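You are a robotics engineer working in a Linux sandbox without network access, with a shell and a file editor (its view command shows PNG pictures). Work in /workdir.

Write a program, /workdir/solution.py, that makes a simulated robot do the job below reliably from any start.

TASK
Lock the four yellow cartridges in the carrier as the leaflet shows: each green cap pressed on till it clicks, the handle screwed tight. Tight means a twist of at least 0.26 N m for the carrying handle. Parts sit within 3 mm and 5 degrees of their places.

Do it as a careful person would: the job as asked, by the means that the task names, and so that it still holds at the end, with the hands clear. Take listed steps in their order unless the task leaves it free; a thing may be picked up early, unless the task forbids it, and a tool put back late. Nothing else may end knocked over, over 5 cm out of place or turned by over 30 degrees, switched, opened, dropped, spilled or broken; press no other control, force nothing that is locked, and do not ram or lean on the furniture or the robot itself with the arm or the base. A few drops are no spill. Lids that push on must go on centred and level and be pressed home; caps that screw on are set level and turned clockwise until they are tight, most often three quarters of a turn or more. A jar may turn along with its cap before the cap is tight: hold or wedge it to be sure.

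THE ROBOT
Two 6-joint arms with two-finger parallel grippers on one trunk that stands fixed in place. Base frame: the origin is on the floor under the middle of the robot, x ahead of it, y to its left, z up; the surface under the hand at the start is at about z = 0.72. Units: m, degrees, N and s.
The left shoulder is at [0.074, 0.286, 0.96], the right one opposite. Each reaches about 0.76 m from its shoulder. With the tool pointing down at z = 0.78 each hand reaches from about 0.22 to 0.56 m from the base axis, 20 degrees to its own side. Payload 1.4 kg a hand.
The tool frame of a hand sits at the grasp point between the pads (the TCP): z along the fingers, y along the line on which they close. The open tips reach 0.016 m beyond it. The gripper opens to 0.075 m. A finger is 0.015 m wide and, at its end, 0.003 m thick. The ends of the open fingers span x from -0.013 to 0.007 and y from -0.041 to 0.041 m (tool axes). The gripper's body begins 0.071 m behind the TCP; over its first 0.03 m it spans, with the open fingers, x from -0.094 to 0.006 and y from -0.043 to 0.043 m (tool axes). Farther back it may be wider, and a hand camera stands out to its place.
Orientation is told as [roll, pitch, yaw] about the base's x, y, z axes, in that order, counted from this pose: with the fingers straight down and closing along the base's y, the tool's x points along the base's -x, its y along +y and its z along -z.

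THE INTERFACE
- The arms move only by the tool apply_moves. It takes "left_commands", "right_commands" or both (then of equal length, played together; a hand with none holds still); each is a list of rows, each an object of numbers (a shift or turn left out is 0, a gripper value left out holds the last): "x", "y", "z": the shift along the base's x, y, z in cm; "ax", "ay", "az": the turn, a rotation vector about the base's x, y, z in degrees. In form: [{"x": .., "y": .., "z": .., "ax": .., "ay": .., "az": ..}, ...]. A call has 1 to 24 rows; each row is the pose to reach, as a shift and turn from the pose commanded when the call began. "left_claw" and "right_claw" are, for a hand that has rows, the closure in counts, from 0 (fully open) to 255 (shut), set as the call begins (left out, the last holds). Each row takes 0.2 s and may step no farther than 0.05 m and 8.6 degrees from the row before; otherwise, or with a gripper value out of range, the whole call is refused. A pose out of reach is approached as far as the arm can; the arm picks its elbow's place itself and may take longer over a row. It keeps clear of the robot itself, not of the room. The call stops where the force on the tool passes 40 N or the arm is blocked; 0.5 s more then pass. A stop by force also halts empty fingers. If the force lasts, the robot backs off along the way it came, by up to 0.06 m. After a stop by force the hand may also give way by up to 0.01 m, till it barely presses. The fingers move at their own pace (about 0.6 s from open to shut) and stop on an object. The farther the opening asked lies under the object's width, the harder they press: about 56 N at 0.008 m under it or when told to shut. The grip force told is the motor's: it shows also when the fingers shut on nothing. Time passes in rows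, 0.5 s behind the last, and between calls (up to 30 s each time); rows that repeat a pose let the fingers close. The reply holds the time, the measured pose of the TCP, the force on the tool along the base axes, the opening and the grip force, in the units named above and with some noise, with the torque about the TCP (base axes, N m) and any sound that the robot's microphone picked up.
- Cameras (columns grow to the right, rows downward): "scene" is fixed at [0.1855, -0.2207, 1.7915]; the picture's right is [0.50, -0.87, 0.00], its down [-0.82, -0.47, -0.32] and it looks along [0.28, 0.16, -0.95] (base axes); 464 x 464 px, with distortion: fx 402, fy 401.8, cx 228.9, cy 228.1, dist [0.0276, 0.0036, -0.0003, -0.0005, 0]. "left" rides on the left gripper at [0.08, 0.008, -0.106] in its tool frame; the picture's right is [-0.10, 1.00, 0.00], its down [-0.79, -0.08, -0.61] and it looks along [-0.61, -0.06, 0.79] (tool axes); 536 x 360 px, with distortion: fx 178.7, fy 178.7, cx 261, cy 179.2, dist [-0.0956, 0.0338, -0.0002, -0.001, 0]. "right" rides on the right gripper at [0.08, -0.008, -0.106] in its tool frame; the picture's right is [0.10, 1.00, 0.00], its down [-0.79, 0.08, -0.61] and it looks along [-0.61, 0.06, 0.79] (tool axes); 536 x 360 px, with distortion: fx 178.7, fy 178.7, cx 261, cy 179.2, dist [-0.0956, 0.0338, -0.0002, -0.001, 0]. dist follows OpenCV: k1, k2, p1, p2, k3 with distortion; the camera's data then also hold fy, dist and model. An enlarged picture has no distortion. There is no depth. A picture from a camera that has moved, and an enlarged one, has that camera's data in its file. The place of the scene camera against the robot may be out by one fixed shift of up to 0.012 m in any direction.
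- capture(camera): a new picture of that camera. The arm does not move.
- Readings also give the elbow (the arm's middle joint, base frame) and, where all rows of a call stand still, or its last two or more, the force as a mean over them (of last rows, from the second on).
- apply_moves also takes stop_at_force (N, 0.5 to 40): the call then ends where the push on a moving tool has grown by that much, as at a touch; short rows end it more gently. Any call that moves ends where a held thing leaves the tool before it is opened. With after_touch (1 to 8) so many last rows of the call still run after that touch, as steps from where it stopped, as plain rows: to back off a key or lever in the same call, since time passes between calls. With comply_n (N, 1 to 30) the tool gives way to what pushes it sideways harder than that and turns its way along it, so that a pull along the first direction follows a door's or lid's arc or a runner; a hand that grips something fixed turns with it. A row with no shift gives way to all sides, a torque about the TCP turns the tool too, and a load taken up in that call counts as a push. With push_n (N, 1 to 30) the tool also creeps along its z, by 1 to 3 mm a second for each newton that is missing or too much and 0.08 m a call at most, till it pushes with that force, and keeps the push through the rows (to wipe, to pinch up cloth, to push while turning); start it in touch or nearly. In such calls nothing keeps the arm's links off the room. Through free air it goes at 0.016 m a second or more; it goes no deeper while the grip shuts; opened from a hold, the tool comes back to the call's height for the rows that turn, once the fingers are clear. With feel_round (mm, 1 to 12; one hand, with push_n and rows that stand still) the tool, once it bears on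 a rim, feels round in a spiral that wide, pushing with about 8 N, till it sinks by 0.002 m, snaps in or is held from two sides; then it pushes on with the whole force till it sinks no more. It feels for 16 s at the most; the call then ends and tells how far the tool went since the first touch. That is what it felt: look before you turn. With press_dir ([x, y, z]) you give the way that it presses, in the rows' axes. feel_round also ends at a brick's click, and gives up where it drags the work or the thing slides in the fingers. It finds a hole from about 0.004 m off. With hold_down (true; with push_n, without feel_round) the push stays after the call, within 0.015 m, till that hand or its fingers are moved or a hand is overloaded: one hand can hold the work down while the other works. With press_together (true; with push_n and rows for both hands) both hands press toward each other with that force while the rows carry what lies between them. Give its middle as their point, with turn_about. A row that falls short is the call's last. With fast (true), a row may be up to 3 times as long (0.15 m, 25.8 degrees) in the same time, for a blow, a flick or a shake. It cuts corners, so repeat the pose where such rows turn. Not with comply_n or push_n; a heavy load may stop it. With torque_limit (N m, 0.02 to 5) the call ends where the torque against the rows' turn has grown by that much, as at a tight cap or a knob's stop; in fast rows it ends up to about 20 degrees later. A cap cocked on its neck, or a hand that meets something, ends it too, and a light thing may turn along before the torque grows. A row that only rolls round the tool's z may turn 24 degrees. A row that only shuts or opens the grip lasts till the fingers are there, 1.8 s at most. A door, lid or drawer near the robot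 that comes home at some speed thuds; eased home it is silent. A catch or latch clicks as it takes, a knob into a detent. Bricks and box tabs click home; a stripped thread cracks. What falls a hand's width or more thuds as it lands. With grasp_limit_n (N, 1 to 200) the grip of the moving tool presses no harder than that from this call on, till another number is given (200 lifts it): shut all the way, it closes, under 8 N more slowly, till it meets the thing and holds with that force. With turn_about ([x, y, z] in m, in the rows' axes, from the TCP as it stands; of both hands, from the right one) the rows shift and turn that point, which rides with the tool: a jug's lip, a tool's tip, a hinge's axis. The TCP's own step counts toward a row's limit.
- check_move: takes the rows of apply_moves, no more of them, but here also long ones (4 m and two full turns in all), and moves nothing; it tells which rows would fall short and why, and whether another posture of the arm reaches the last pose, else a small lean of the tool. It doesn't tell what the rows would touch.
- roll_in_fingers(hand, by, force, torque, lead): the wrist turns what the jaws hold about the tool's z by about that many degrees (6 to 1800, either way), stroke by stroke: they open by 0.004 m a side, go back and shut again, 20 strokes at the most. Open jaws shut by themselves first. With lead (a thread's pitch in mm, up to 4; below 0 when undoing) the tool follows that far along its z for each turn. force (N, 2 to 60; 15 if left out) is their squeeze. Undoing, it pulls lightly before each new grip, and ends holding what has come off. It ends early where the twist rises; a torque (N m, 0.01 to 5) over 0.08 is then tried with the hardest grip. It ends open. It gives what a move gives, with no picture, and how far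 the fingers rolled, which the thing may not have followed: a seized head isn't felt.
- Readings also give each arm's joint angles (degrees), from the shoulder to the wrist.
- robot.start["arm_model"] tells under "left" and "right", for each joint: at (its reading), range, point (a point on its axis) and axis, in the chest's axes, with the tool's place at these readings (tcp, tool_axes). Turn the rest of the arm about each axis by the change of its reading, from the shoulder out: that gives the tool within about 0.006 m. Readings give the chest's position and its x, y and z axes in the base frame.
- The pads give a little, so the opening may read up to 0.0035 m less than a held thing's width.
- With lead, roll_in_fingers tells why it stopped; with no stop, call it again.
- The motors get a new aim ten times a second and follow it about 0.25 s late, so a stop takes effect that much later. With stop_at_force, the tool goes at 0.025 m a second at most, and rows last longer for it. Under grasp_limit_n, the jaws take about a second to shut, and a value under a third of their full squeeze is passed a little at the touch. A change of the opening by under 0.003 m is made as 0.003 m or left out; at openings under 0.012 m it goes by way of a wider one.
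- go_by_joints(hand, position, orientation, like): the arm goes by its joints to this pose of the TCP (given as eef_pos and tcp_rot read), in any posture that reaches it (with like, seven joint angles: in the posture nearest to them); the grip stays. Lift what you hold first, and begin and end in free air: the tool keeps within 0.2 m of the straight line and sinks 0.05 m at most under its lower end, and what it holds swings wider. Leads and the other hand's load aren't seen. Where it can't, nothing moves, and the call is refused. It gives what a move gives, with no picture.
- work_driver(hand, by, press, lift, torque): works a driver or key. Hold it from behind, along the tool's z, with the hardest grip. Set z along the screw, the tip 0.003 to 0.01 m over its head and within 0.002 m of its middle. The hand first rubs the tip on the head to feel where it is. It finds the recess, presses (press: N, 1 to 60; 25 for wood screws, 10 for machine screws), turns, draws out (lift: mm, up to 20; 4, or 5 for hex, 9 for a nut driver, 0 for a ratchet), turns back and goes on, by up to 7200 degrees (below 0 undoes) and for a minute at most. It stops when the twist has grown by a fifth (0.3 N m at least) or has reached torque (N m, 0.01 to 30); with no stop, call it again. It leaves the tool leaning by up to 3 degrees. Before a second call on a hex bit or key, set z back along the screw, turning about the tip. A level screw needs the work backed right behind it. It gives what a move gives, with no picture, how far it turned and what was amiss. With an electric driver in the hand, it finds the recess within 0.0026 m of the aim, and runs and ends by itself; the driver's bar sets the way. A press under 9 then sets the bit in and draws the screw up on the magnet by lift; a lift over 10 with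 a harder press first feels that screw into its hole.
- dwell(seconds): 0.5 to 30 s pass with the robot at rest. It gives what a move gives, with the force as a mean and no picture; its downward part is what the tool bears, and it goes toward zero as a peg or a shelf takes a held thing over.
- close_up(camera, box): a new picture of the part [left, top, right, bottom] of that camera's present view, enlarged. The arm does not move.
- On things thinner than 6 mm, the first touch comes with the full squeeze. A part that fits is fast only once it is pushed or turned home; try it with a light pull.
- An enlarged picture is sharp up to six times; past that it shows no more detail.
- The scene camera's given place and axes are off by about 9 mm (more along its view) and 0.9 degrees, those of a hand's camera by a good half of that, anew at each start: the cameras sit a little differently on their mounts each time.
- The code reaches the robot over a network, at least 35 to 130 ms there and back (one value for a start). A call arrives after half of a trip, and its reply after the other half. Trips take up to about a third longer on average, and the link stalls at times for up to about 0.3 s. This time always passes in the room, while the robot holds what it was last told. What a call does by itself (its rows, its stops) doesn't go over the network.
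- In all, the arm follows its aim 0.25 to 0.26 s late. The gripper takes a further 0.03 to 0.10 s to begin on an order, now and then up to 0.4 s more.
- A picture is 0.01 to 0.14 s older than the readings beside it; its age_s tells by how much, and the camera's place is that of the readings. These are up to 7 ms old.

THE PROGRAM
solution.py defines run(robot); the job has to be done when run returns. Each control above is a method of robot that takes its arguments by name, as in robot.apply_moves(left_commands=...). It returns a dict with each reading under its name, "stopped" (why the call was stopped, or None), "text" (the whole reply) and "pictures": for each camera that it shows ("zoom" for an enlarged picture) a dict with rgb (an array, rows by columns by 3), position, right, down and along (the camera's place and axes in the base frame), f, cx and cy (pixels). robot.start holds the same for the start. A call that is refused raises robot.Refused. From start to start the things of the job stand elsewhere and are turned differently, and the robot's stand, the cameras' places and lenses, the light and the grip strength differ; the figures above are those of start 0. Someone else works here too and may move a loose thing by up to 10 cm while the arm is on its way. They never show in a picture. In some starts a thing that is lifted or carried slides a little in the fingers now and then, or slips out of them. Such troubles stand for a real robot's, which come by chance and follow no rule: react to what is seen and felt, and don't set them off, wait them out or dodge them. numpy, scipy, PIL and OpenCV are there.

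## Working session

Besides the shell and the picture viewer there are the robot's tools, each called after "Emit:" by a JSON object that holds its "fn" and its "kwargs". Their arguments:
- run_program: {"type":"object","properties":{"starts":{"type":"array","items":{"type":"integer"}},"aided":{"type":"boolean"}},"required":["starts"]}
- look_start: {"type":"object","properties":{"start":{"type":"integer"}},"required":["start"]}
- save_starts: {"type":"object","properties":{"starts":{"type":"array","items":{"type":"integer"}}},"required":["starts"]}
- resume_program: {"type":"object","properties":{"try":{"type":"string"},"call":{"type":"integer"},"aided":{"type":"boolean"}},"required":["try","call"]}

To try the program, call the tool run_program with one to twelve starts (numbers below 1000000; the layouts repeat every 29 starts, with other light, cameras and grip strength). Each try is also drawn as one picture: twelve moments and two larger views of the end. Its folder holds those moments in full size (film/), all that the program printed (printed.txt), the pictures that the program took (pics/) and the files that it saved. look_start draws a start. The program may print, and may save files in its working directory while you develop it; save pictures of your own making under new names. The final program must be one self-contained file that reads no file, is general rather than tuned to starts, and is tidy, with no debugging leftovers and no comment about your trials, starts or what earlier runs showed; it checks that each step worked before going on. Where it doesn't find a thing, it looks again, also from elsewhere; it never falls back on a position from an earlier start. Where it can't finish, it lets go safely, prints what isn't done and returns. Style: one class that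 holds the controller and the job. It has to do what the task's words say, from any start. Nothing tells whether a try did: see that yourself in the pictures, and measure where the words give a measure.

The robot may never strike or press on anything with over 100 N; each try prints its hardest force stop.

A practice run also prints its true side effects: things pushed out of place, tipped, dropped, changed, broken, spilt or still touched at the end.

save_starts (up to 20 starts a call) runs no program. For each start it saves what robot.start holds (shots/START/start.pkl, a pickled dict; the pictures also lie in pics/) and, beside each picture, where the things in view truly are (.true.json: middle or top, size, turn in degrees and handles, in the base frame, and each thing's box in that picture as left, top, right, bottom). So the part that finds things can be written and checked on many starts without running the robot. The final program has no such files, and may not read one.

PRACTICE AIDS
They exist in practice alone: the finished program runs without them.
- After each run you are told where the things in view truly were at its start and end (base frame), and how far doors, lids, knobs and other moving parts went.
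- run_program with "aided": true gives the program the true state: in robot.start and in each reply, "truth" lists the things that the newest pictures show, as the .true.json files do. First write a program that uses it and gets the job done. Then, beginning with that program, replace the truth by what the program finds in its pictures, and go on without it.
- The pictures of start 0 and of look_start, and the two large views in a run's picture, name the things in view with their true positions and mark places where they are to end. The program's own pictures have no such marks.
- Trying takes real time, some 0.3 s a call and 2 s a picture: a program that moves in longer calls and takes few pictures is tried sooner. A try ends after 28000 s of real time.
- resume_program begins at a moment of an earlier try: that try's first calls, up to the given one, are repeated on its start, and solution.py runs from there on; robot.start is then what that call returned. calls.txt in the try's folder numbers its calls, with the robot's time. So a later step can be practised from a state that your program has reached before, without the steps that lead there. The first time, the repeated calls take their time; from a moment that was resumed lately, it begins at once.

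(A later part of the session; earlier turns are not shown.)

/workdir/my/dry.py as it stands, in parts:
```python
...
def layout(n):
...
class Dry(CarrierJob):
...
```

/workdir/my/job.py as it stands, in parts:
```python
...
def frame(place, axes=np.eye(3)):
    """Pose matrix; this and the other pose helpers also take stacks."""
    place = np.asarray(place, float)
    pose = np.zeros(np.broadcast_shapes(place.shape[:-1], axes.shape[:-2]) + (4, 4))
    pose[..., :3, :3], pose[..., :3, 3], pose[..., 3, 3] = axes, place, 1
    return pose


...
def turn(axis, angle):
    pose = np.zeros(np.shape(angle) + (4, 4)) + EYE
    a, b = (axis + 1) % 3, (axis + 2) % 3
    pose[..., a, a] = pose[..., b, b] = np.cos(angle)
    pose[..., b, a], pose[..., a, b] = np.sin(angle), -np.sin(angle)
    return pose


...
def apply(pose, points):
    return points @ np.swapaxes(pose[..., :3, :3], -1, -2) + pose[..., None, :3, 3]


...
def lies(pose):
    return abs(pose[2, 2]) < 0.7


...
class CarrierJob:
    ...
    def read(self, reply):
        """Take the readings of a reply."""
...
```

```bash
cd /workdir/my; cat src/80_job.py; cat dev.py; cat dry.py
```

```text
    # ------------------------------------------------------------ finding everything

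    def survey(self):
        """Look over the table from above, find the parts and note what stands around them."""
        for arm in self.arms:
            self.balance_white(self.picture(arm))
            self.send(arm, self.true_joints(arm) + np.outer([0.3, 0.6, 1], [0, -5, -3, -6, 0, 0]) * DEG)
        self.furniture.append(block(600, 50, 0, 2000, at=shift(0.4, -0.52)))
        views = []
        for arm in self.arms:
            for joints in OUTLOOKS:
                views += self.view_from(arm, joints * [arm.side, 1, 1, 1, arm.side, arm.side])
        if not self.find_carrier(views):
            for view in self.further_views(np.array([0.43, 0])):
                views.append(view)
                if self.find_carrier([view]):
                    break
            else:
                raise RuntimeError("the carrier can't be seen")
        self.board = self.carrier.pose @ shift(*BOARD_MIDDLE)
        self.find_all(views)
        self.refit(views)
        self.board = self.carrier.pose @ shift(*BOARD_MIDDLE)
        self.furnish()

    def look_closely(self, thing):
        """Look at a loose thing from several sides, until it is plain how it rests."""
        thing.told = True
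        for view in islice(self.further_views(self.middle(thing)[:2]), 5):
            self.absorb(view, self.things)
            self.examine(thing, [view, *self.enlarge(view.arm, [thing])])
            if thing in self.lost or thing.votes > 0.7:
                break

    def furnish(self, daring=0):
        """Note what stands around the board. With daring, margins and the ample room for the leaflet are cut down."""
        self.furniture = [Record(half=box.half, corner=box.corner, at=self.board @ box.at) for box in SURROUNDINGS]
        self.furniture[-1].at = shift(0.012 * daring, -0.022 * daring) @ self.furniture[-1].at
        self.daring = daring

    def view_from(self, arm, joints):
        """A list with the view from these joint angles; empty if the arm can't get there."""
        return [self.picture(arm)] if self.park(self.other(arm)) and self.travel(arm, joints) else []

    def further_views(self, centre):
        """Views of a spot on the table from several sides, then of other spots, the nearest first."""
        spots = np.array(list(product((0.28, 0.48, 0.66), (-0.38, -0.13, 0.13, 0.38))))
        ways = pointing(*np.array(list(product(range(-120, 121, 20), range(0, 61, 15)))).T * DEG)
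        used = np.zeros((1, 3))
        for spot in [centre] * 3 + list(spots[np.argsort(norm(spots - centre, axis=1))]):
            tools = shift(*spot, BOARD_TOP) @ ways @ shift(-0.02, 0, -np.array([[0.24], [0.3], [0.38]]))
            tools = tools[tools[..., 2, 3] > 0.95]
            merits = []
            for arm in self.arms:
                joints = self.solve(arm, tools)
                fine = (self.room(arm, joints) > 0) & (self.clearance(arm, joints, self.obstacles(), other=PARKED) > 0.02)
                new = np.minimum(cdist(tools[:, :3, 3], used).min(1), 0.15)
                merits.append(np.where(fine, 2 * new - norm(tools[:, :3, 3] - [*spot, BOARD_TOP], axis=1), -np.inf))
            side, best = np.unravel_index(np.argmax(merits), np.shape(merits))
            if np.isfinite(merits[side][best]):
                used = np.vstack([used, tools[best, :3, 3]])
                yield from self.view_from(self.arms[side], self.solve(self.arms[side], tools[best]))

    def search(self):
        """Look from more and more places until no part is lost."""
        zones = [box.at[:2, 3] for thing in self.lost for box in thing.zone]
        views = []
        for view in self.further_views(zones[0] if zones else self.board[:2, 3]):
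            self.review(view)
            views.append(view)
            self.find_all(views[-3:])
            self.note("search", view)
            if not self.lost:
                break
        for thing in self.lost:
            thing.zone = []

    # ------------------------------------------------------------ the steps of the leaflet

    def of_kind(self, kind):
        return [thing for thing in self.things if thing.kind is kind]

    def loose(self, kind):
        return [thing for thing in self.of_kind(kind) if thing.seat is None]

    def free_seats(self, kind):
        return [seat for seat in kind.seats if all(thing.seat is not seat for thing in self.of_kind(kind))]

    def grasp_cost(self, thing):
        return (self.efforts(thing, self.resting(thing.kind, self.pose(thing))) + thing.kind.costs).min()

    def clear_the_way(self):
        """Move small parts away from the carrier that the hands can get at now, but hardly once it is full."""
        for thing in self.loose(CAP) + self.loose(HANDLE):
            if thing in self.things and norm((self.pose(thing) - self.carrier.pose)[:2, 3]) < 0.25:
                self.furnish(daring=2)
                now, things = self.grasp_cost(thing), self.things
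                self.things = [other for other in things if other.kind is CAP or other is thing]
                self.furniture += [block(81, 81, 0, 30, 35, self.carrier.pose), block(75, 75, 0, 200, 20, self.carrier.pose)]
                later, self.things = self.grasp_cost(thing), things
                self.furnish()
                if later > max(3.5, now + 0.5):
                    plan = self.best_plan([thing], [self.seating(thing.kind, thing.kind.seats[-1])], direct=False)
                    if plan:
                        self.take(plan)
                        self.set_aside(plan.arm, plan.goal)

    def set_aside(self, arm, *wanted):
        if not any(self.put_down(arm, stop) for stop in [*wanted, *self.stops(arm.held), arm.origin]):
            raise RuntimeError(f"no place to set the {arm.held.kind.name} down")

    def best_plan(self, things, goals, direct=True):
        """The best first leg for bringing one of the things to one of the goals, more daring only if need be."""
        for daring in range(4):
            self.furnish(daring)
            plans = [self.plan(thing, goals) for thing in things if direct]
            if all(plan.cost > 7 for plan in plans):
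                plans += [self.plan(thing, goals, self.stops(thing), direct) for thing in things]
            plan = min(plans, key=lambda plan: plan.cost)
            if plan.cost < (np.inf if daring == 3 else 22):
                return plan
        self.furnish()
        return None

    def choose(self, kind, goals):
        """A plan for one of the loose parts of a kind."""
        for thing in self.loose(CARTRIDGE):
            if lies(thing.pose) and not thing.told:
                self.look_closely(thing)
        for _ in range(2):
            plan = self.loose(kind) and self.best_plan(self.loose(kind), goals)
            if plan:
                return plan
            for thing in self.loose(kind):
                self.look_closely(thing)
        for thing in self.loose(kind):
            self.lose(thing)
        raise RuntimeError(f"no {kind.name} can be seen and grasped")

    def fetch(self, kind, seats):
        """Bring a loose part over one of the seats, grasping it anew on the way if need be."""
        for _ in range(4):
            if self.lost:
                self.search()
            goals = [self.seating(kind, seat) for seat in seats]
            plan = self.choose(kind, goals)
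            self.take(plan)
            if plan.goal.seat is None:
                self.set_aside(plan.arm, plan.goal)
                continue
            self.doubt(self.carrier, (0, 0, 0.5), (1, 1, 0))
            for goal in [plan.goal] + [goal for goal in goals if goal is not plan.goal]:
                spin = self.carry(plan.arm, goal)
                if spin is not None:
                    return plan.arm, goal.seat, spin
            self.set_aside(plan.arm)
        raise RuntimeError(f"the {kind.name} can't be brought to its seat")

    def fit(self, kind, seats):
        """Put one more part of a kind into one of the seats, and see that it sits there."""
        arm, seat, spin = self.fetch(kind, seats)
        if self.gone(self.carrier, arm.view):
            raise RuntimeError("the carrier isn't where it was")
        thing, grasp, self.clicked, self.screwed = arm.held, inv(arm.held.pose), False, 0
        self.sink(arm, seat @ spin)
        views = self.push_home(arm, seat @ spin)
        if kind is CARTRIDGE and (thing.pose - seat)[2, 3] > 5 * MM:
            self.grip(arm, thing, grasp, arm.width)
            views = self.push_home(arm, seat @ spin)
        if not self.sees(thing) and self.painted(thing, views[0])[0] < 0.6:
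            self.lose(thing)
            raise RuntimeError(f"the {kind.name} didn't stay in its seat")
        self.believe(thing, self.carrier, seat @ turn(Z, heading(thing.pose)), (0.3, 0.3, 1), (0.7, 0.7, 0.4))
        thing.seat = seat
        self.note("seated", thing)

    def push_home(self, arm, seat):
        """Bring the held thing, which has entered its seat, all the way down and let go of it. Gives views of it."""
        thing, pose = arm.held, self.carrier.pose @ seat
        if thing.kind is not CAP:
            self.descend(arm, pose)
        if thing.kind is CARTRIDGE or thing.kind is YOKE and self.height(arm, pose) > 3 * MM:
            down = 0
            for force in (10, 16, 22, 28, 34):
                self.press(arm, pose, force)
                down += self.height(arm, pose) < 5.5 * MM
                if down == 2:
                    break
        self.doubt(self.carrier, (0, 0, 1), (2, 2, 0))
        self.believe(thing, self.carrier, seat, (0.5, 0.5, 3), (0.7, 0.7, 1))
        views = self.let_go(arm)
        self.reconsider(thing, views, (2, 2, 3), (1, 1, 6))
        return views

    def round_handle(self, handle, headings, tilt):
        """Poses of the tool at the handle's bar, with the fingers tilted toward these headings."""
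        return shift(*(self.pose(handle) @ BAR)[:3, 3]) @ pointing(headings, tilt) @ shift(z=-7 * MM)

    def choose_sweep(self, handle):
        """The arm, tilt and last heading that best allow quarter turns of the handle, and a bit more."""
        headings, sweeps = np.arange(-150, 151, 5) * DEG, []
        for arm, tilt in product(self.arms, np.array([40, 50, 60, 70]) * DEG):
            costs = self.effort(arm, self.round_handle(handle, headings, tilt), handle, EYE, FULL_OPENING)
            sweeps += [(costs[i:i + 24].mean() + 0.1 * tilt, arm, tilt, headings[i + 5]) for i in range(len(costs) - 23)]
        cost, *sweep = min(sweeps, key=lambda sweep: sweep[0])
        if cost == np.inf:
            raise RuntimeError("no arm can turn the handle")
        return sweep

    def swing(self, arm, handle, tilt, end, pace, **options):
        """Swing the hand round the stud to a heading. Gives the reason if it is stopped."""
        start = bearing(self.tool(arm))
        headings = np.linspace(start, end, int(abs(end - start) / pace) + 2)[1:]
        return self.send(arm, self.solve(arm, self.round_handle(handle, headings, tilt)), **options)

    def tighten(self, arm, handle, tilt):
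        """The last twist, made while pressing down so that the carrier doesn't turn along. True if it is tight."""
        axis = (inv(self.tool(arm)) @ self.pose(handle))[:3, 3]
        self.bear(arm, -1, axis)
        give = norm((self.command(arm, arm.joints) - arm.reading)[:3, 3])
        self.bear(arm, -min(10, 0.065 / give), axis)  # with more give the robot would stop as if blocked
        tight = False
        if not self.swing(arm, handle, tilt, bearing(self.tool(arm)), DEG, touching=True, step=0.008):
            stopped = self.swing(arm, handle, tilt, bearing(self.tool(arm)) - 22 * DEG, DEG,
                                 touching=True, torque_limit=TIGHT_TORQUE)
            tight = "torque" in (stopped or "") or self.reply[arm.name + "_wrist_torque"][2] > TIGHT_TORQUE
            self.note("tighten", arm, handle, stopped)
        self.bear(arm, 0)
        self.swing(arm, handle, tilt, bearing(self.tool(arm)), DEG, touching=True, step=0.02)
        return tight

    def screw_tight(self, handle):
        """Screw the handle down by quarter turns, holding its bar by the ends and by the sides in turn."""
        arm, tilt, end = self.choose_sweep(handle)
        jams = 0
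        for stroke in range(30):
            start = end + 5 * DEG + (heading(self.pose(handle)) - end - 5 * DEG) % (90 * DEG)
            if stroke == 0:
                self.approach(arm, handle, inv(self.pose(handle)) @ self.round_handle(handle, start, tilt), FULL_OPENING)
            else:
                self.swing(arm, handle, tilt, start, 7.5 * DEG)
                self.doubt(self.carrier, (0, 0, 1), (1, 1, 0))
                self.look(arm)
                goal = self.round_handle(handle, start, tilt)
                self.settle(arm, goal, goal[:3, 2], MM)
            self.fingers(arm, 0)
            start, gripped = bearing(self.tool(arm)), 14 * MM < arm.opening < 62 * MM
            stopped = gripped and self.swing(arm, handle, tilt, end, 5 * DEG, touching=True, torque_limit=SNUG_TORQUE)
            if stopped and self.screwed > 0.7 * THREAD_LENGTH:
                self.tight = self.tighten(arm, handle, tilt)
            self.note("stroke", arm, handle, stopped)
            now = bearing(self.tool(arm))
            self.screwed = min(THREAD_LENGTH, self.screwed + THREAD_PITCH * (start - now) / (360 * DEG))
            bar = now + round((heading(self.pose(handle)) - start) / (90 * DEG)) * 90 * DEG - heading(self.carrier.pose)
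            self.believe(handle, self.carrier, handle.seat @ shift(z=-self.screwed) @ turn(Z, bar), (0.2, 0.2, 3), (0.2, 0.2, 1))
            jams += bool(stopped)
            if self.tight or jams > 3 or not gripped:
                break
            self.fingers(arm, FULL_OPENING)
        self.draw_back(arm, handle, FULL_OPENING)
        self.look(arm, handle)
        if not gripped:
            self.lose(handle)
        if not self.tight:
            raise RuntimeError("the handle doesn't get tight")

    # ------------------------------------------------------------ the whole job

    def work(self):
        """Do whatever the leaflet still asks for, in its order."""
        if self.board is None:
            self.survey()
        for kind in LEAFLET:
            while self.free_seats(kind):
                if self.lost:
                    self.search()
                seats = self.free_seats(kind)
                if kind is CARTRIDGE:
                    self.clear_the_way()
                    seats = [seat for seat in seats if seat[0, 3] == seats[0][0, 3]]  # the far pockets first
                self.fit(kind, seats)
        self.screw_tight(*self.of_kind(HANDLE))

    def recover(self):
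        """After a setback, get the hands free and look again."""
        for arm in self.arms:
            if arm.held:
                self.hold_up(arm)
                self.glide(arm, shift(z=arm.held.kind.hover) @ self.tool(arm), 0.008, touching=True)
                self.inspect(arm)
                self.set_aside(arm)
            elif self.board is not None and np.abs(arm.joints - PARKED).max() > 4 * DEG:
                self.bear(arm, 0)
                self.look(arm)

    def undone(self):
        missing = [f"{len(self.free_seats(kind))} x {kind.name} not fitted" for kind in LEAFLET if self.free_seats(kind)]
        return missing + ([] if self.tight else ["handle not tight"])

    def attempt(self, *steps):
        try:
            for step in steps:
                step()
        except (RuntimeError, self.robot.Refused) as setback:
            print("Setback:", setback)
            self.note("setback")
            return False
        return True

    def finish(self):
        """Get the hands clear. A thing that is still held is set down on what lies below it."""
        for arm in self.arms:
            if arm.held:
                pose = self.pose(arm.held)
                self.descend(arm, shift(z=TABLE_TOP - apply(pose, arm.held.kind.skin)[:, 2].min()) @ pose)
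                self.lose(arm.held)
                self.let_go(arm)
            self.park(arm)

    def run(self):
        if not (self.attempt(self.work) or any(self.attempt(self.recover, self.work) for _ in range(MOST_SETBACKS))):
            self.attempt(self.recover)
        self.attempt(self.finish)
        print("Not done: " + ", ".join(self.undone()) if self.undone() else "Done: all parts fitted, handle tight.")


def run(robot):
    CarrierJob(robot).run()
from job import *
import job,pickle,time,os,sys
from mont import mont
np.set_printoptions(precision=1,suppress=True,linewidth=200)
NAMES={'carrier base':CARRIER,'yellow gas cartridge':CARTRIDGE,'yoke plate':YOKE,'green stem cap':CAP,'carrying handle':HANDLE}
KINDS={k.name:k for k in NAMES.values()}
CEN={'carrier':108,'cartridge':95.5,'yoke plate':13,'cap':9,'handle':24.5}
SKIP=('left_','right_','chest','text','pictures','time','truth','head pan')
def log(*a):
    with open('log.txt','a') as f: print(*a,file=f)
class Spy:
    quiet=False
    def __init__(s,r): s.r=r;s.start=r.start;s.Refused=r.Refused;s.calls=0;s.log=[];s.shots=[];s.truth=r.start.get('truth')
    def __getattr__(s,n):
        f=getattr(s.r,n)
        def g(**k):
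            s.calls+=1;o=f(**k);s.log.append((n,k,{a:b for a,b in o.items() if a not in('pictures','text')}))
            if o.get('pictures'): s.shots.append(o['pictures'])
            if o.get('truth'): s.truth=o['truth']
            x={a:b for a,b in o.items() if not a.startswith(SKIP) and b is not None and a!='taken' and 'joints allow' not in a and 'an f, cx' not in a}
            x={a:b for a,b in x.items() if not a.startswith(('stopped in','stops so'))}
            if s.quiet: x.pop('stopped',0)
            if x and n!='check_move': log(f'   !! #{s.calls}',x)
            return o
        return g
def overlay(J,v,scale=1,things=None):
    im=cv2.resize(np.clip(v.image,0,255).astype(np.uint8),None,fx=scale,fy=scale,interpolation=cv2.INTER_CUBIC)
    for s in J.sightings(v,J.things if things is None else things):
        for u in s.edges.pixels: cv2.circle(im,tuple(np.round((u*scale+(scale-1)/2)*16).astype(int)),12,(255,0,255),-1,cv2.LINE_AA,4)
    return im
class Dev(CarrierJob):
    most=8;pics=True;loud=True;keep=None
    def __init__(s,robot): super().__init__(Spy(robot))
    def err(s,t):
        """estimate minus truth, relative to the carrier, mm"""
        T=s.robot.truth or [];c=apply(s.pose(t),np.array([0,0,CEN[t.kind.name]/1000]))[0]
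        b=[o for o in T if o['name']=='carrier base']
        if b and not hasattr(s,'b0'): s.b0=np.array(b[0]['centre'])
        if b: s.b0=np.array(b[0]['centre'])
        o=[o for o in T if NAMES.get(o['name']) is t.kind]
        if not o or not hasattr(s,'b0'): return '?'
        c=c-apply(s.pose(s.carrier),np.array([0,0,.108]))[0]+s.b0
        o=min(o,key=lambda o:norm(c-o['centre']))
        return f"err{(c-o['centre'])*1000} true{(o['centre']-s.b0)*1000+[0,0,108-CEN[t.kind.name]]} tilt {lean(s.pose(t))/DEG:.1f}/{o['tilt']} yaw {o['yaw']}"
    def state(s,arm,tag='',goal=None):
        r=s.reply;n=arm.name;e='' if goal is None else f"miss{(s.tool(arm)-goal)[:3,3]*1000}"
        print(f"  #{s.robot.calls} t{r['time']:.0f} {tag} {e} F{np.array(r.get(n+'_mean force',r[n+'_ft_force']))} T{np.round(r[n+'_wrist_torque'],2).tolist()} w{arm.opening*1000:.1f} g{r[n+'_grasp_force']}")
    def true_of(s,t):
        c=apply(s.pose(t),np.array([0,0,CEN[t.kind.name]/1000]))[0]
        o=[o for o in s.robot.truth or [] if NAMES.get(o['name']) is t.kind]
        return min(o,key=lambda o:norm(c-o['centre'])) if o else None
    def note(s,w,*a):
        n=f"#{s.robot.calls} t{s.reply['time']:.0f}" if hasattr(s,'reply') else ''
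        if w=='look':
            arm,things,views=a
            if s.pics:
                for i,v in enumerate(views): cv2.imwrite(f'o{s.robot.calls-len(views)+i+1:04d}.jpg',overlay(s,v)[...,::-1])
            log(f'  {n} look',*[f"{t.kind.name} m{-1 if t.match is None else t.match:.2f} p{s.painted(t,views[0])[0]:.2f} {s.err(t)}"+(f" hand{t.pose[:3,3]*1000}" if t is arm.held else '') for t in things],*[f'BAD {t.kind.name} {t.match:.2f}/{t.shown:.0f}/p{s.painted(t,views[0])[0]:.2f}' for t in s.things if t.match is not None and t.match<0.45 and t not in things and t.on is None])
        elif w in('sink','sunk','press'):
            d=inv(frame(a[1][:3,3]))@s.pose(a[0].held);r=s.reply;m=a[0].name
            log(f"   {n} {w} at{d[:3,3]*1000} lean{d[:2,2]/DEG} F{np.array(r[m+'_ft_force'])}")
        elif w=='at grasp': log(f"  {n} at grasp miss{(s.tool(a[0])-a[2])[:3,3]*1000}")
        elif w=='plan':
            p=a[0];log(f"{n} PLAN {p.thing.kind.name} at{s.middle(p.thing)*1000} {p.arm.name} cost {p.cost:.1f} w{p.width*1000:.0f} tilt {180-lean(p.grasp)/DEG:.0f} -> {'seat' if p.goal.seat is not None else 'stop'}{p.goal.pose[:3,3]*1000} lean {lean(p.goal.pose)/DEG:.0f}")
        elif w=='seated': log(f"{n} SEATED {a[0].kind.name} {s.err(a[0])}");s.save(f'at{s.robot.calls:04d}')
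        elif w in('stroke','tighten'):
            r=s.reply;m=a[0].name;log(f"  {n} {w} w{a[0].opening*1000:.1f} T{r[m+'_wrist_torque'][2]} F{r[m+'_ft_force']} {(a[2] or '')[:60]} {s.err(a[1])} car {[o['yaw'] for o in s.robot.truth or [] if 'base' in o['name']]}")
        elif w=='reconsider':
            if s.matched(a[0])>max(a[1]+.17,.5): log(f"  {n} RECONSIDERED {a[0].kind.name} {a[1]:.2f}->{s.matched(a[0]):.2f} {s.err(a[0])}")
        elif w=='ringed':
            if a[0].any(): log(f"     ringed seen {a[0].mean():.2f} px/mm {a[2]:.1f} q",np.round(np.quantile(a[1][a[0]>0],[.1,.25,.5,.75,.9]),3).tolist())
        elif w=='ends':
            v=a[1];pickle.dump((inv(s.camera(v)[0])@a[0].pose,v.image.astype(np.float16),v.focal,v.centre,v.distortion,s.uncovered(v,[]).astype(np.uint8),a[0].pose,s.true_of(a[0])),open(f'ends{s.robot.calls:04d}.pkl','wb'))
            cv2.imwrite(f'o{s.robot.calls:04d}.jpg',overlay(s,a[1])[...,::-1]);log(f"  {n} ENDS votes {a[2]:.2f} axis{a[0].pose[:2,2]} {s.err(a[0])}")
        elif w=='peck': log(f"  {n} PECK aim{a[0]*1000} touched{a[1]*1000} h{a[2]*1000:.1f}")
        elif w=='rivals':
            if len(a[1])>1: log(f"  {n} rivals {a[0].kind.name}",[f'm{t.match:.2f} f{t.fill:.0f} ax{p[:2,2].round(1)}' for p,t in zip(a[1],a[2])])
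        elif w=='gone': log(f"{n} GONE {a[0].kind.name} {a[0].match:.2f}/{a[0].shown:.0f} {s.err(a[0])}")
        elif w=='search':
            log(f"{n} SEARCH lost {[t.kind.name for t in s.lost]}");cv2.imwrite(f'o{s.robot.calls:04d}.jpg',overlay(s,a[0])[...,::-1])
        elif w=='setback': 
            log(f"{n} SETBACK",sys.exc_info()[1]);s.nset=getattr(s,'nset',0)+1
            if s.nset>s.most: raise SystemError('too many setbacks')
    def look(s,arm,*things):
        import io
        f=io.BytesIO();vs=[a.view for a in s.arms];idx=[(s.things+s.lost).index(t) for t in things]
        for a in s.arms: a.view=None
        s.dump(f)
        for a,v in zip(s.arms,vs): a.view=v
        s.robot.shots=[];views=super().look(arm,*things)
        if s.keep_looks:
            sh=[{k:{**p,'rgb':cv2.imencode('.png',p['rgb'])[1]} for k,p in x.items()} for x in s.robot.shots]
            pickle.dump((f.getvalue(),arm.name,idx,sh,s.robot.truth),open(f'look{s.robot.calls:04d}.pkl','wb'))
        return views
    keep_looks=True
    def survey(s):
        super().survey();log('SURVEY',[t.kind.name for t in s.lost]);s.save(f'at{s.robot.calls:04d}')
    def save(s,name):
        s.dump(open(name+'.pkl','wb'));pickle.dump(s.robot.log,open('log.pkl','wb'));log('saved',name,'cpu',round(time.process_time()))
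    def dump(s,f):
        s.at=s.robot.calls;d={k:v for k,v in s.__dict__.items() if k not in('robot','reply')}
        d['arms']=s.arms
        class P(pickle.Pickler):
            def persistent_id(_,o): return next((n for n,k in KINDS.items() if k is o),None) or next(((n,i) for n,k in KINDS.items() for i,x in enumerate(getattr(k,'seats',())) if x is o),None)
        P(f).dump(d);f.flush()
    def restore_from(s,path):
        class U(pickle.Unpickler):
            def persistent_load(_,n): return KINDS[n] if isinstance(n,str) else KINDS[n[0]].seats[n[1]]
        s.__dict__.update(U(open(path,'rb') if isinstance(path,str) else path).load());s.robot.calls=s.at
        for a in s.arms:
            for k,v in dict(lag=0,origin=None).items(): a.__dict__.setdefault(k,v)
        s.__dict__.setdefault('failed',[]);s.__dict__.setdefault('daring',0)
        s.__dict__.setdefault('random',np.random.default_rng(0));return s
def offline(path):
    J=Dev.__new__(Dev);J.robot=Record(truth=None,calls=0);return J.restore_from(path)
"""kinematic dry run of the planning logic"""
from dev import *
import dev,json,glob
dev.log=lambda *a:None
def layout(n):
    T={}
    for f in glob.glob(f'/workdir/shots/{n}/pics/*.true.json'):
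        for o in json.load(open(f))['things']: T[(o['name'],tuple(o['centre']))]=o
    out=[]
    for o in T.values():
        k=NAMES.get(o['name'])
        if k is None: continue
        tilt,yaw=o['tilt'],o['yaw']
        if k is CARTRIDGE and tilt>45 and np.sin(yaw*DEG)<0: yaw+=180
        out.append((k,frame(o['centre'])@turn(Z,(yaw if k not in(CARRIER,YOKE) else 0)*DEG)@turn(X,tilt*DEG)@shift(z=-CEN[k.name]*MM)))
    return out
class Dry(CarrierJob):
    def __init__(s,things,seed=0):
        st={'chest position':[0,0,0.96]}
        for n in SIDES: st.update({n+'_tcp_rot':[0,0,0],n+'_eef_pos':[0.3,0.2*SIDES[n],0.97],n+'_width':0.075})
        super().__init__(Record(start=st,Refused=KeyError));s.rng=np.random.default_rng(seed);s.out=[];s.routes=[];s.mingap=1
        for a in s.arms: a.joints=PARKED.copy()
        for k,p in things:
            t=next(t for t in s.lost if t.kind is k);s.lost.remove(t);s.things.append(t);t.pose=p
        s.board=s.carrier.pose@shift(*BOARD_MIDDLE);s.furnish()
    def send(s,arm,joints,**k):
        q=joints[-1];arm.joints=q-arm.errors[OFFSETS]-arm.errors[SOFTNESS]*weight_torques(q,LINK_MASSES+[arm.load])
    def fingers(s,arm,o): arm.opening=o or s.w-0.001
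    def look(s,arm,*things):
        for t in things:
            t.match=1
            if t.kind is HANDLE and t.on is None and lean(t.pose)>115*DEG and abs(s.middle(t)[2]-0.7387)>0.003:
                t.pose=shift(*s.middle(t)[:2],BOARD_TOP)@turn(Z,np.arctan2(t.pose[1,2],t.pose[0,2])+np.pi/2)@HANDLE.rests[0]
            if t.seat is None and t.on is not s.carrier: t.pose=t.pose@twist(s.rng.normal(0,[.003]*3+[.0004]*3))
        return [None]
    def descend(s,arm,seat,within=0): s.glide(arm,s.over(arm,seat));return True
    def confirm(s,*a): s.clicked=True;return True
    def press(s,*a): s.clicked=True
    def look_closely(s,t): t.told=True
    def examine(s,*a): pass
    def painted(s,*a): return 1,1
    def search(s): pass
    def gone(s,*a): return False
    def reconsider(s,*a,**k): pass
    def route(s,arm,goal,spread):
        t0=time.time();r=super().route(arm,goal,spread);s.routes.append((spread,r is not None,time.time()-t0))
        if r is None and s.keep: pickle.dump((s.key,len(s.routes)),open('/tmp/fail.pkl','wb'))
        if r is None and spread<=0.01: s.out.append('NOROUTE')
        return r
    keep=False
    def screw_tight(s,h):
        arm,tilt,end=s.choose_sweep(h);s.approach(arm,h,inv(s.pose(h))@s.round_handle(h,end+s.rng.uniform(5,95)*DEG,tilt),FULL_OPENING)
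        s.draw_back(arm,h,FULL_OPENING);s.tight=True;s.out.append(f'{arm.name[0]}{tilt/DEG:.0f}')
    def note(s,w,*a):
        if w=='plan':
            p=a[0];s.w=p.width;s.out.append(f"{p.thing.kind.name[:3]}:{p.arm.name[0]}{p.cost:.1f}/{180-lean(p.grasp)/DEG:.0f}"+('' if p.goal.seat is not None else f">{lean(p.goal.pose)/DEG:.0f}"))
        if w=='setback': s.out.append(f'[{sys.exc_info()[1]}]')
def flip(things):
    return [(k,frame(apply(p,k.middle)[0])@turn(Z,np.pi)@frame(-apply(p,k.middle)[0])@p if k is HANDLE else p) for k,p in things]
if __name__=='__main__':
    job.print=lambda *a:None;job.MOST_SETBACKS=2
    for n in sys.argv[1:]:
        t0=time.time();L=layout(int(n.rstrip('f')));J=Dry(flip(L) if 'f' in n else L);J.run();R=np.array(J.routes)
        print(n,*J.out,J.undone() or 'ok',f'{time.time()-t0:.0f}s routes fail',[int((R[R[:,0]==k,1]==0).sum()) for k in (0.022,0.016,0.01)],f'{R[:,2].sum():.0f}s',flush=True)
```

```bash
cd /workdir/my; export OMP_NUM_THREADS=1; python3 - <<'E'
s=open('dry.py').read()
s=s.replace("def flip(things):\n    return [(k,frame(apply(p,k.middle)[0])@turn(Z,np.pi)@frame(-apply(p,k.middle)[0])@p if k is HANDLE else p) for k,p in things]",
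"def flip(things,n):\n    return [(k,frame(apply(p,k.middle)[0])@turn(Z,np.pi)@frame(-apply(p,k.middle)[0])@p if (k is HANDLE and 'f' in n or k is CARTRIDGE and lies(p) and 'c' in n) else p) for k,p in things]")
s=s.replace("L=layout(int(n.rstrip('f')));J=Dry(flip(L) if 'f' in n else L)","L=layout(int(n.rstrip('fc')));J=Dry(flip(L,n))")
open('dry.py','w').write(s)
E
(timeout 560 python3 dry.py 0 1c 3 4c 6 19c 13 > /tmp/d1.txt 2>&1 & timeout 560 python3 dry.py 0c 1 3c 4 6c 19 15 > /tmp/d2.txt 2>&1; wait); cat /tmp/d1.txt /tmp/d2.txt
```

```text
0 car:l0.5/50 car:r0.5/50 car:l0.1/30 car:l10.0/130>90 car:l3.2/70 yok:r0.9/25 cap:r1.8/15 cap:r1.9/20 cap:r2.3/30 cap:r3.0/40 han:r3.8/60 r50 ok 30s routes fail [0, 0, 0] 3s
1c car:l0.3/40 car:r0.6/50 car:l0.1/30 car:l4.1/50 yok:r0.9/25 cap:r1.7/15 cap:l1.8/15 cap:r2.3/20 cap:l2.6/35 han:r2.6/80 r50 ok 28s routes fail [0, 0, 0] 4s
3 han:r8.8/110>103 car:l0.1/20 car:l0.3/40 car:r0.1/40 car:l8.9/90>90 car:l3.2/70 yok:r0.9/25 cap:l1.7/15 cap:r1.8/15 cap:r2.6/30 cap:r4.3/25 han:r9.0/60>103 han:r3.2/80 r50 ok 45s routes fail [0, 0, 0] 3s
4c car:r0.5/50 car:l0.5/50 car:l3.7/50 car:l7.0/50 yok:r1.0/35 cap:l1.8/20 cap:r1.8/20 cap:l2.0/25 cap:r2.3/30 han:r8.6/100>103 han:r2.5/80 l50 ok 32s routes fail [0, 0, 0] 3s
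6 car:l0.3/40 car:r0.8/60 car:l0.1/30 car:l8.4/130>90 car:r3.1/70 yok:r0.9/25 cap:r1.7/15 cap:r1.8/20 cap:r2.3/30 cap:r3.3/40 han:l3.7/60 r50 ok 35s routes fail [0, 0, 0] 3s
19c car:l0.5/50 car:r1.2/60 car:l0.1/30 car:l5.6/50 yok:r0.9/25 cap:r1.8/15 cap:l1.8/20 cap:r2.0/25 cap:l2.3/30 han:l4.5/90 r50 ok 26s routes fail [0, 0, 0] 3s
13 han:r16.8/170>133 car:r0.3/40 car:l0.4/40 car:l0.1/30 car:l1.9/60 yok:r1.0/30 cap:r1.8/15 cap:r2.0/20 cap:l2.1/20 cap:r2.3/30 han:r8.7/100>103 han:r2.6/80 r50 ok 33s routes fail [0, 0, 0] 4s
0c car:l0.5/50 car:r0.5/50 car:l0.1/30 car:l4.5/50 yok:r0.9/25 cap:r1.8/15 cap:r1.9/20 cap:r2.3/30 cap:r3.0/40 han:r3.8/60 r50 ok 24s routes fail [0, 0, 0] 3s
1 car:l0.3/40 car:r0.6/50 car:l0.1/30 car:l11.4/130>90 car:r3.9/80 yok:r0.9/25 cap:r1.7/15 cap:l1.8/15 cap:r2.3/20 cap:l2.6/35 han:r2.6/80 r50 ok 35s routes fail [0, 0, 0] 4s
3c han:r8.8/110>103 car:l0.1/20 car:l0.3/40 car:r0.1/40 car:l7.9/70>0 car:l0.8/40 yok:r0.9/25 cap:l1.7/15 cap:r1.8/15 cap:r2.6/30 cap:r4.3/25 han:r9.0/60>103 han:r3.2/80 r50 ok 45s routes fail [0, 0, 0] 3s
4 car:r0.5/50 car:l0.5/50 car:l10.3/130>90 car:l2.4/80 car:l13.7/130>90 car:l3.0/70 yok:r1.0/35 cap:l1.8/20 cap:r1.8/20 cap:l2.0/25 cap:r2.3/30 han:r8.6/100>103 han:r2.6/80 l50 ok 45s routes fail [0, 0, 0] 3s
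6c car:l0.3/40 car:r0.8/60 car:l0.1/30 car:l3.7/50 yok:r0.9/25 cap:r1.7/15 cap:r1.8/20 cap:r2.3/30 cap:r3.3/40 han:l3.7/60 r50 ok 27s routes fail [0, 0, 0] 3s
19 car:l0.5/50 car:r1.2/60 car:l0.1/30 car:l13.1/130>90 car:l3.2/70 yok:r0.9/25 cap:r1.8/15 cap:l1.8/20 cap:r2.0/25 cap:l2.3/30 han:l4.5/90 r50 ok 34s routes fail [0, 0, 0] 4s
15 cap:r6.7/35>0 car:r0.7/60 car:l1.0/50 car:l0.1/30 car:l1.6/60 yok:r1.2/45 cap:l1.9/20 cap:r2.0/25 cap:l2.5/35 cap:l26.1/132>95 cap:l7.0/65 han:r2.6/80 l60 ok 83s routes fail [0, 0, 0] 3s
```

Emit:
{"fn": "run_program", "kwargs": {"starts": [35,48,31,34,36,37], "aided": true}}

```text
start 35: the program ran to its end; ended at 813 s after 576 calls; force stops 0; side effects: none; picture: runs/039_start35/film.png
truly, at the start (base frame, m): yellow gas cartridge middle [0.523, 0.207, 0.83], turned 46.0 degrees; yellow gas cartridge middle [0.686, 0.34, 0.753], turned -93.0 degrees; yellow gas cartridge middle [0.315, 0.14, 0.83], turned -12.0 degrees; yellow gas cartridge middle [0.433, 0.376, 0.83], turned 125.0 degrees; yoke plate middle [0.435, -0.365, 0.76], turned -90.0 degrees; carrying handle middle [0.43, 0.104, 0.748], turned -139.0 degrees; green stem cap middle [0.527, -0.03, 0.744], turned 179.0 degrees; green stem cap middle [0.524, -0.144, 0.744], turned 129.0 degrees; green stem cap middle [0.266, 0.007, 0.744], turned -11.0 degrees; green stem cap middle [0.322, -0.143, 0.744], turned -174.0 degrees; carrier base middle [0.405, -0.03, 0.843], turned -90.0 degrees; cartridge board middle [0.385, -0.03, 0.733], turned -90.0 degrees
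truly, at the end (base frame, m): yellow gas cartridge middle [0.445, 0.009, 0.838], turned -43.0 degrees; yellow gas cartridge middle [0.366, -0.07, 0.838], turned 56.0 degrees; yellow gas cartridge middle [0.446, -0.07, 0.838], turned 23.0 degrees; yellow gas cartridge middle [0.366, 0.009, 0.838], turned 89.0 degrees; yoke plate middle [0.406, -0.03, 0.928], turned -92.0 degrees; carrying handle middle [0.405, -0.03, 0.965], turned -30.0 degrees; green stem cap middle [0.445, 0.009, 0.933], turned -120.0 degrees; green stem cap middle [0.366, 0.009, 0.933], turned 156.0 degrees; green stem cap middle [0.366, -0.07, 0.933], turned -52.0 degrees; green stem cap middle [0.446, -0.07, 0.933], turned -147.0 degrees; carrier base middle [0.405, -0.03, 0.843], turned -90.0 degrees; cartridge board middle [0.385, -0.03, 0.733], turned -90.0 degrees
Setback: the cap isn't where it was
Done: all parts fitted, handle tight.

start 48: the program ran to its end; ended at 826 s after 594 calls; force stops 0; side effects: none; picture: runs/039_start48/film.png
truly, at the start (base frame, m): yellow gas cartridge middle [0.582, 0.108, 0.83], turned -94.0 degrees; yellow gas cartridge middle [0.738, 0.234, 0.753], turned -92.0 degrees; yellow gas cartridge middle [0.412, 0.273, 0.83], turned -4.0 degrees; yellow gas cartridge middle [0.418, 0.372, 0.83], turned -135.0 degrees; yoke plate middle [0.485, -0.365, 0.76], turned -90.0 degrees; carrying handle middle [0.285, -0.197, 0.748], turned -89.0 degrees; green stem cap middle [0.321, -0.104, 0.744], turned -10.0 degrees; green stem cap middle [0.442, -0.247, 0.744], turned 39.0 degrees; green stem cap middle [0.517, 0.111, 0.744], turned 105.0 degrees; green stem cap middle [0.41, -0.178, 0.744], turned 127.0 degrees; carrier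 base middle [0.455, -0.03, 0.843], turned -90.0 degrees; cartridge board middle [0.435, -0.03, 0.733], turned -90.0 degrees
truly, at the end (base frame, m): yellow gas cartridge middle [0.495, 0.01, 0.838], turned -168.0 degrees; yellow gas cartridge middle [0.415, -0.07, 0.838], turned -93.0 degrees; yellow gas cartridge middle [0.494, -0.07, 0.838], turned 18.0 degrees; yellow gas cartridge middle [0.416, 0.011, 0.838], turned -170.0 degrees; yoke plate middle [0.455, -0.029, 0.928], turned -91.0 degrees; carrying handle middle [0.455, -0.03, 0.965], turned 121.0 degrees; green stem cap middle [0.495, 0.01, 0.933], turned -5.0 degrees; green stem cap middle [0.415, -0.07, 0.933], turned 52.0 degrees; green stem cap middle [0.416, 0.011, 0.933], turned 85.0 degrees; green stem cap middle [0.494, -0.07, 0.933], turned 140.0 degrees; carrier base middle [0.455, -0.03, 0.843], turned -90.0 degrees
Done: all parts fitted, handle tight.

start 31: the program crashed; ended at 568 s after 404 calls; force stops 0; side effects: none; picture: runs/039_start31/film.png
truly, at the start (base frame, m): yellow gas cartridge middle [0.515, 0.147, 0.83], turned 89.0 degrees; yellow gas cartridge middle [0.48, 0.326, 0.83], turned -61.0 degrees; yellow gas cartridge middle [0.352, 0.071, 0.83], turned 49.0 degrees; yellow gas cartridge middle [0.256, 0.215, 0.83], turned 7.0 degrees; yoke plate middle [0.435, -0.415, 0.76], turned -90.0 degrees; carrying handle middle [0.545, 0.036, 0.748], turned 63.0 degrees; green stem cap middle [0.41, -0.267, 0.744], turned -39.0 degrees; green stem cap middle [0.227, -0.092, 0.744], turned -167.0 degrees; green stem cap middle [0.498, -0.278, 0.744], turned 106.0 degrees; green stem cap middle [0.264, -0.2, 0.744], turned -80.0 degrees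; carrier base middle [0.405, -0.08, 0.843], turned -90.0 degrees; cartridge board middle [0.385, -0.08, 0.733], turned -90.0 degrees; carrier leaflet middle [0.678, -0.255, 0.853], turned -93.0 degrees
truly, at the end (base frame, m): yellow gas cartridge middle [0.414, 0.056, 0.841], turned 41.0 degrees; yellow gas cartridge middle [0.358, -0.008, 0.839], turned -102.0 degrees; yellow gas cartridge middle [0.47, -0.002, 0.839], turned -3.0 degrees; yellow gas cartridge middle [0.419, -0.062, 0.839], turned -8.0 degrees; yoke plate middle [0.363, -0.228, 0.748], turned 54.0 degrees; green stem cap middle [0.227, -0.092, 0.744], turned -167.0 degrees; green stem cap middle [0.498, -0.278, 0.744], turned 106.0 degrees; green stem cap middle [0.264, -0.2, 0.744], turned -80.0 degrees; cartridge board middle [0.385, -0.08, 0.733], turned -90.0 degrees; carrier base middle [0.414, -0.006, 0.843], turned -131.0 degrees; carrier leaflet middle [0.678, -0.255, 0.853], turned -93.0 degrees
Setback: the yoke plate didn't stay in its seat
Setback: the fingers missed the yoke plate
Setback: the fingers missed the yoke plate
Setback: the fingers missed the yoke plate
Setback: the fingers missed the yoke plate
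Setback: the fingers missed the yoke plate
Setback: the fingers missed the yoke plate
Setback: the fingers missed the yoke plate
Setback: the fingers missed the yoke plate
Traceback (most recent call last):
  File "/workdir/my/job.py", line 1899, in attempt
    step()
    ~~~~^^
  File "/workdir/my/job.py", line 1877, in work
    self.fit(kind, seats)
    ~~~~~~~~^^^^^^^^^^^^^
  File "/workdir/my/job.py", line 1757, in fit
    arm, seat, spin = self.fetch(kind, seats)
                      ~~~~~~~~~~^^^^^^^^^^^^^
  File "/workdir/my/job.py", line 1743, in fetch
    self.take(plan)
    ~~~~~~~~~^^^^^^
  File "/workdir/my/job.py", line 1451, in take
    self.grip(arm, plan.thing, plan.grasp, plan.width)
    ~~~~~~~~~^^^^^^^^^^^^^^^^^^^^^^^^^^^^^^^^^^^^^^^^^
  File "/workdir/my/job.py", line 1442, in grip
    raise RuntimeError(f"the fingers missed the {thing.kind.name}")
RuntimeError: the fingers missed the yoke plate

During handling of the above exception, another exception occurred:

Traceback (most recent call last):
  File "solution.py", line 5, in run
    try: J.run()
         ~~~~~^^
  File "/workdir/my/job.py", line 1917, in run
    if not (self.attempt(self.work) or any(self.attempt(self.recover, self.work) for _ in range(MOST_SETBACKS))):
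                                       ~~~^^^^^^^^^^^^^^^^^^^^^^^^^^^^^^^^^^^^^^^^^^^^^^^^^^^^^^^^^^^^^^^^^^^^^
  File "/workdir/my/job.py", line 1917, in <genexpr>
    if not (self.attempt(self.work) or any(self.attempt(self.recover, self.work) for _ in range(MOST_SETBACKS))):
                                           ~~~~~~~~~~~~^^^^^^^^^^^^^^^^^^^^^^^^^
  File "/workdir/my/job.py", line 1902, in attempt
    self.note("setback")
    ~~~~~~~~~^^^^^^^^^^^
  File "/workdir/my/dev.py", line 83, in note
    if s.nset>s.most: raise SystemError('too many setbacks')
                      ^^^^^^^^^^^^^^^^^^^^^^^^^^^^^^^^^^^^^^
SystemError: too many setbacks

start 34: the program ran to its end; ended at 820 s after 574 calls; force stops 0; side effects: none; picture: runs/039_start34/film.png
truly, at the start (base frame, m): yellow gas cartridge middle [0.555, 0.307, 0.83], turned -131.0 degrees; yellow gas cartridge middle [0.606, 0.417, 0.83], turned -50.0 degrees; yellow gas cartridge middle [0.351, 0.203, 0.83], turned -4.0 degrees; yellow gas cartridge middle [0.468, 0.186, 0.83], turned -60.0 degrees; yoke plate middle [0.535, -0.315, 0.76], turned -90.0 degrees; carrying handle middle [0.375, -0.207, 0.748], turned 58.0 degrees; green stem cap middle [0.35, 0.0, 0.744], turned 56.0 degrees; green stem cap middle [0.635, -0.103, 0.744], turned 106.0 degrees; green stem cap middle [0.516, -0.168, 0.744], turned -164.0 degrees; green stem cap middle [0.628, 0.035, 0.744], turned 154.0 degrees; carrier base middle [0.505, 0.02, 0.843], turned -90.0 degrees; cartridge board middle [0.485, 0.02, 0.733], turned -90.0 degrees
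truly, at the end (base frame, m): yellow gas cartridge middle [0.546, 0.06, 0.838], turned 149.0 degrees; yellow gas cartridge middle [0.466, 0.06, 0.838], turned -89.0 degrees; yellow gas cartridge middle [0.546, -0.02, 0.838], turned 25.0 degrees; yellow gas cartridge middle [0.466, -0.02, 0.838], turned -57.0 degrees; yoke plate middle [0.505, 0.019, 0.928], turned -90.0 degrees; carrying handle middle [0.506, 0.02, 0.965], turned 113.0 degrees; green stem cap middle [0.466, -0.02, 0.933], turned 41.0 degrees; green stem cap middle [0.546, 0.06, 0.933], turned 120.0 degrees; green stem cap middle [0.546, -0.02, 0.933], turned -154.0 degrees; green stem cap middle [0.466, 0.06, 0.933], turned 161.0 degrees
Done: all parts fitted, handle tight.

start 36: the program ran to its end; ended at 820 s after 538 calls; force stops 0; side effects: none; picture: runs/039_start36/film.png
truly, at the start (base frame, m): yellow gas cartridge middle [0.514, 0.243, 0.83], turned 177.0 degrees; yellow gas cartridge middle [0.341, 0.273, 0.83], turned 8.0 degrees; yellow gas cartridge middle [0.469, 0.35, 0.83], turned -122.0 degrees; yellow gas cartridge middle [0.313, 0.054, 0.83], turned -16.0 degrees; yoke plate middle [0.485, -0.365, 0.76], turned -90.0 degrees; carrying handle middle [0.322, -0.185, 0.748], turned 170.0 degrees; green stem cap middle [0.309, -0.104, 0.744], turned 107.0 degrees; green stem cap middle [0.289, -0.25, 0.744], turned -54.0 degrees; green stem cap middle [0.509, -0.228, 0.744], turned 155.0 degrees; green stem cap middle [0.568, -0.182, 0.744], turned 51.0 degrees; carrier base middle [0.455, -0.03, 0.843], turned -90.0 degrees; cartridge board middle [0.435, -0.03, 0.733], turned -90.0 degrees
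truly, at the end (base frame, m): yellow gas cartridge middle [0.496, 0.01, 0.838], turned 62.0 degrees; yellow gas cartridge middle [0.416, -0.07, 0.838], turned -76.0 degrees; yellow gas cartridge middle [0.416, 0.01, 0.838], turned -157.0 degrees; yellow gas cartridge middle [0.495, -0.071, 0.838], turned -87.0 degrees; yoke plate middle [0.455, -0.03, 0.928], turned -91.0 degrees; carrying handle middle [0.455, -0.03, 0.965], turned 33.0 degrees; green stem cap middle [0.416, 0.01, 0.933], turned 122.0 degrees; green stem cap middle [0.496, 0.01, 0.933], turned 2.0 degrees; green stem cap middle [0.416, -0.07, 0.933], turned -164.0 degrees; green stem cap middle [0.495, -0.071, 0.933], turned 65.0 degrees; carrier base middle [0.455, -0.03, 0.843], turned -90.0 degrees
Done: all parts fitted, handle tight.

start 37: the program ran to its end; ended at 732 s after 512 calls; force stops 0; side effects: none; picture: runs/039_start37/film.png
truly, at the start (base frame, m): yellow gas cartridge middle [0.39, 0.202, 0.83], turned 152.0 degrees; yellow gas cartridge middle [0.467, 0.336, 0.83], turned 179.0 degrees; yellow gas cartridge middle [0.207, 0.139, 0.83], turned 110.0 degrees; yellow gas cartridge middle [0.286, 0.362, 0.83], turned 122.0 degrees; yoke plate middle [0.385, -0.315, 0.76], turned -90.0 degrees; carrying handle middle [0.476, -0.166, 0.748], turned 178.0 degrees; green stem cap middle [0.27, -0.16, 0.744], turned 38.0 degrees; green stem cap middle [0.355, -0.205, 0.744], turned 145.0 degrees; green stem cap middle [0.396, -0.094, 0.744], turned -126.0 degrees; green stem cap middle [0.179, -0.263, 0.744], turned -92.0 degrees; carrier base middle [0.355, 0.02, 0.843], turned -90.0 degrees; cartridge board middle [0.335, 0.02, 0.733], turned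 -90.0 degrees; carrier leaflet middle [0.68, -0.171, 0.853], turned -81.0 degrees
truly, at the end (base frame, m): yellow gas cartridge middle [0.395, 0.06, 0.838], turned 74.0 degrees; yellow gas cartridge middle [0.315, -0.02, 0.838], turned 29.0 degrees; yellow gas cartridge middle [0.316, 0.06, 0.838], turned 104.0 degrees; yellow gas cartridge middle [0.395, -0.02, 0.838], turned 57.0 degrees; yoke plate middle [0.355, 0.021, 0.928], turned 0.0 degrees; carrying handle middle [0.355, 0.02, 0.965], turned 121.0 degrees; green stem cap middle [0.316, 0.06, 0.933], turned 57.0 degrees; green stem cap middle [0.315, -0.02, 0.933], turned 177.0 degrees; green stem cap middle [0.395, 0.06, 0.933], turned -169.0 degrees; green stem cap middle [0.395, -0.02, 0.933], turned -168.0 degrees; carrier base middle [0.355, 0.02, 0.843], turned -90.0 degrees
Done: all parts fitted, handle tight.
```

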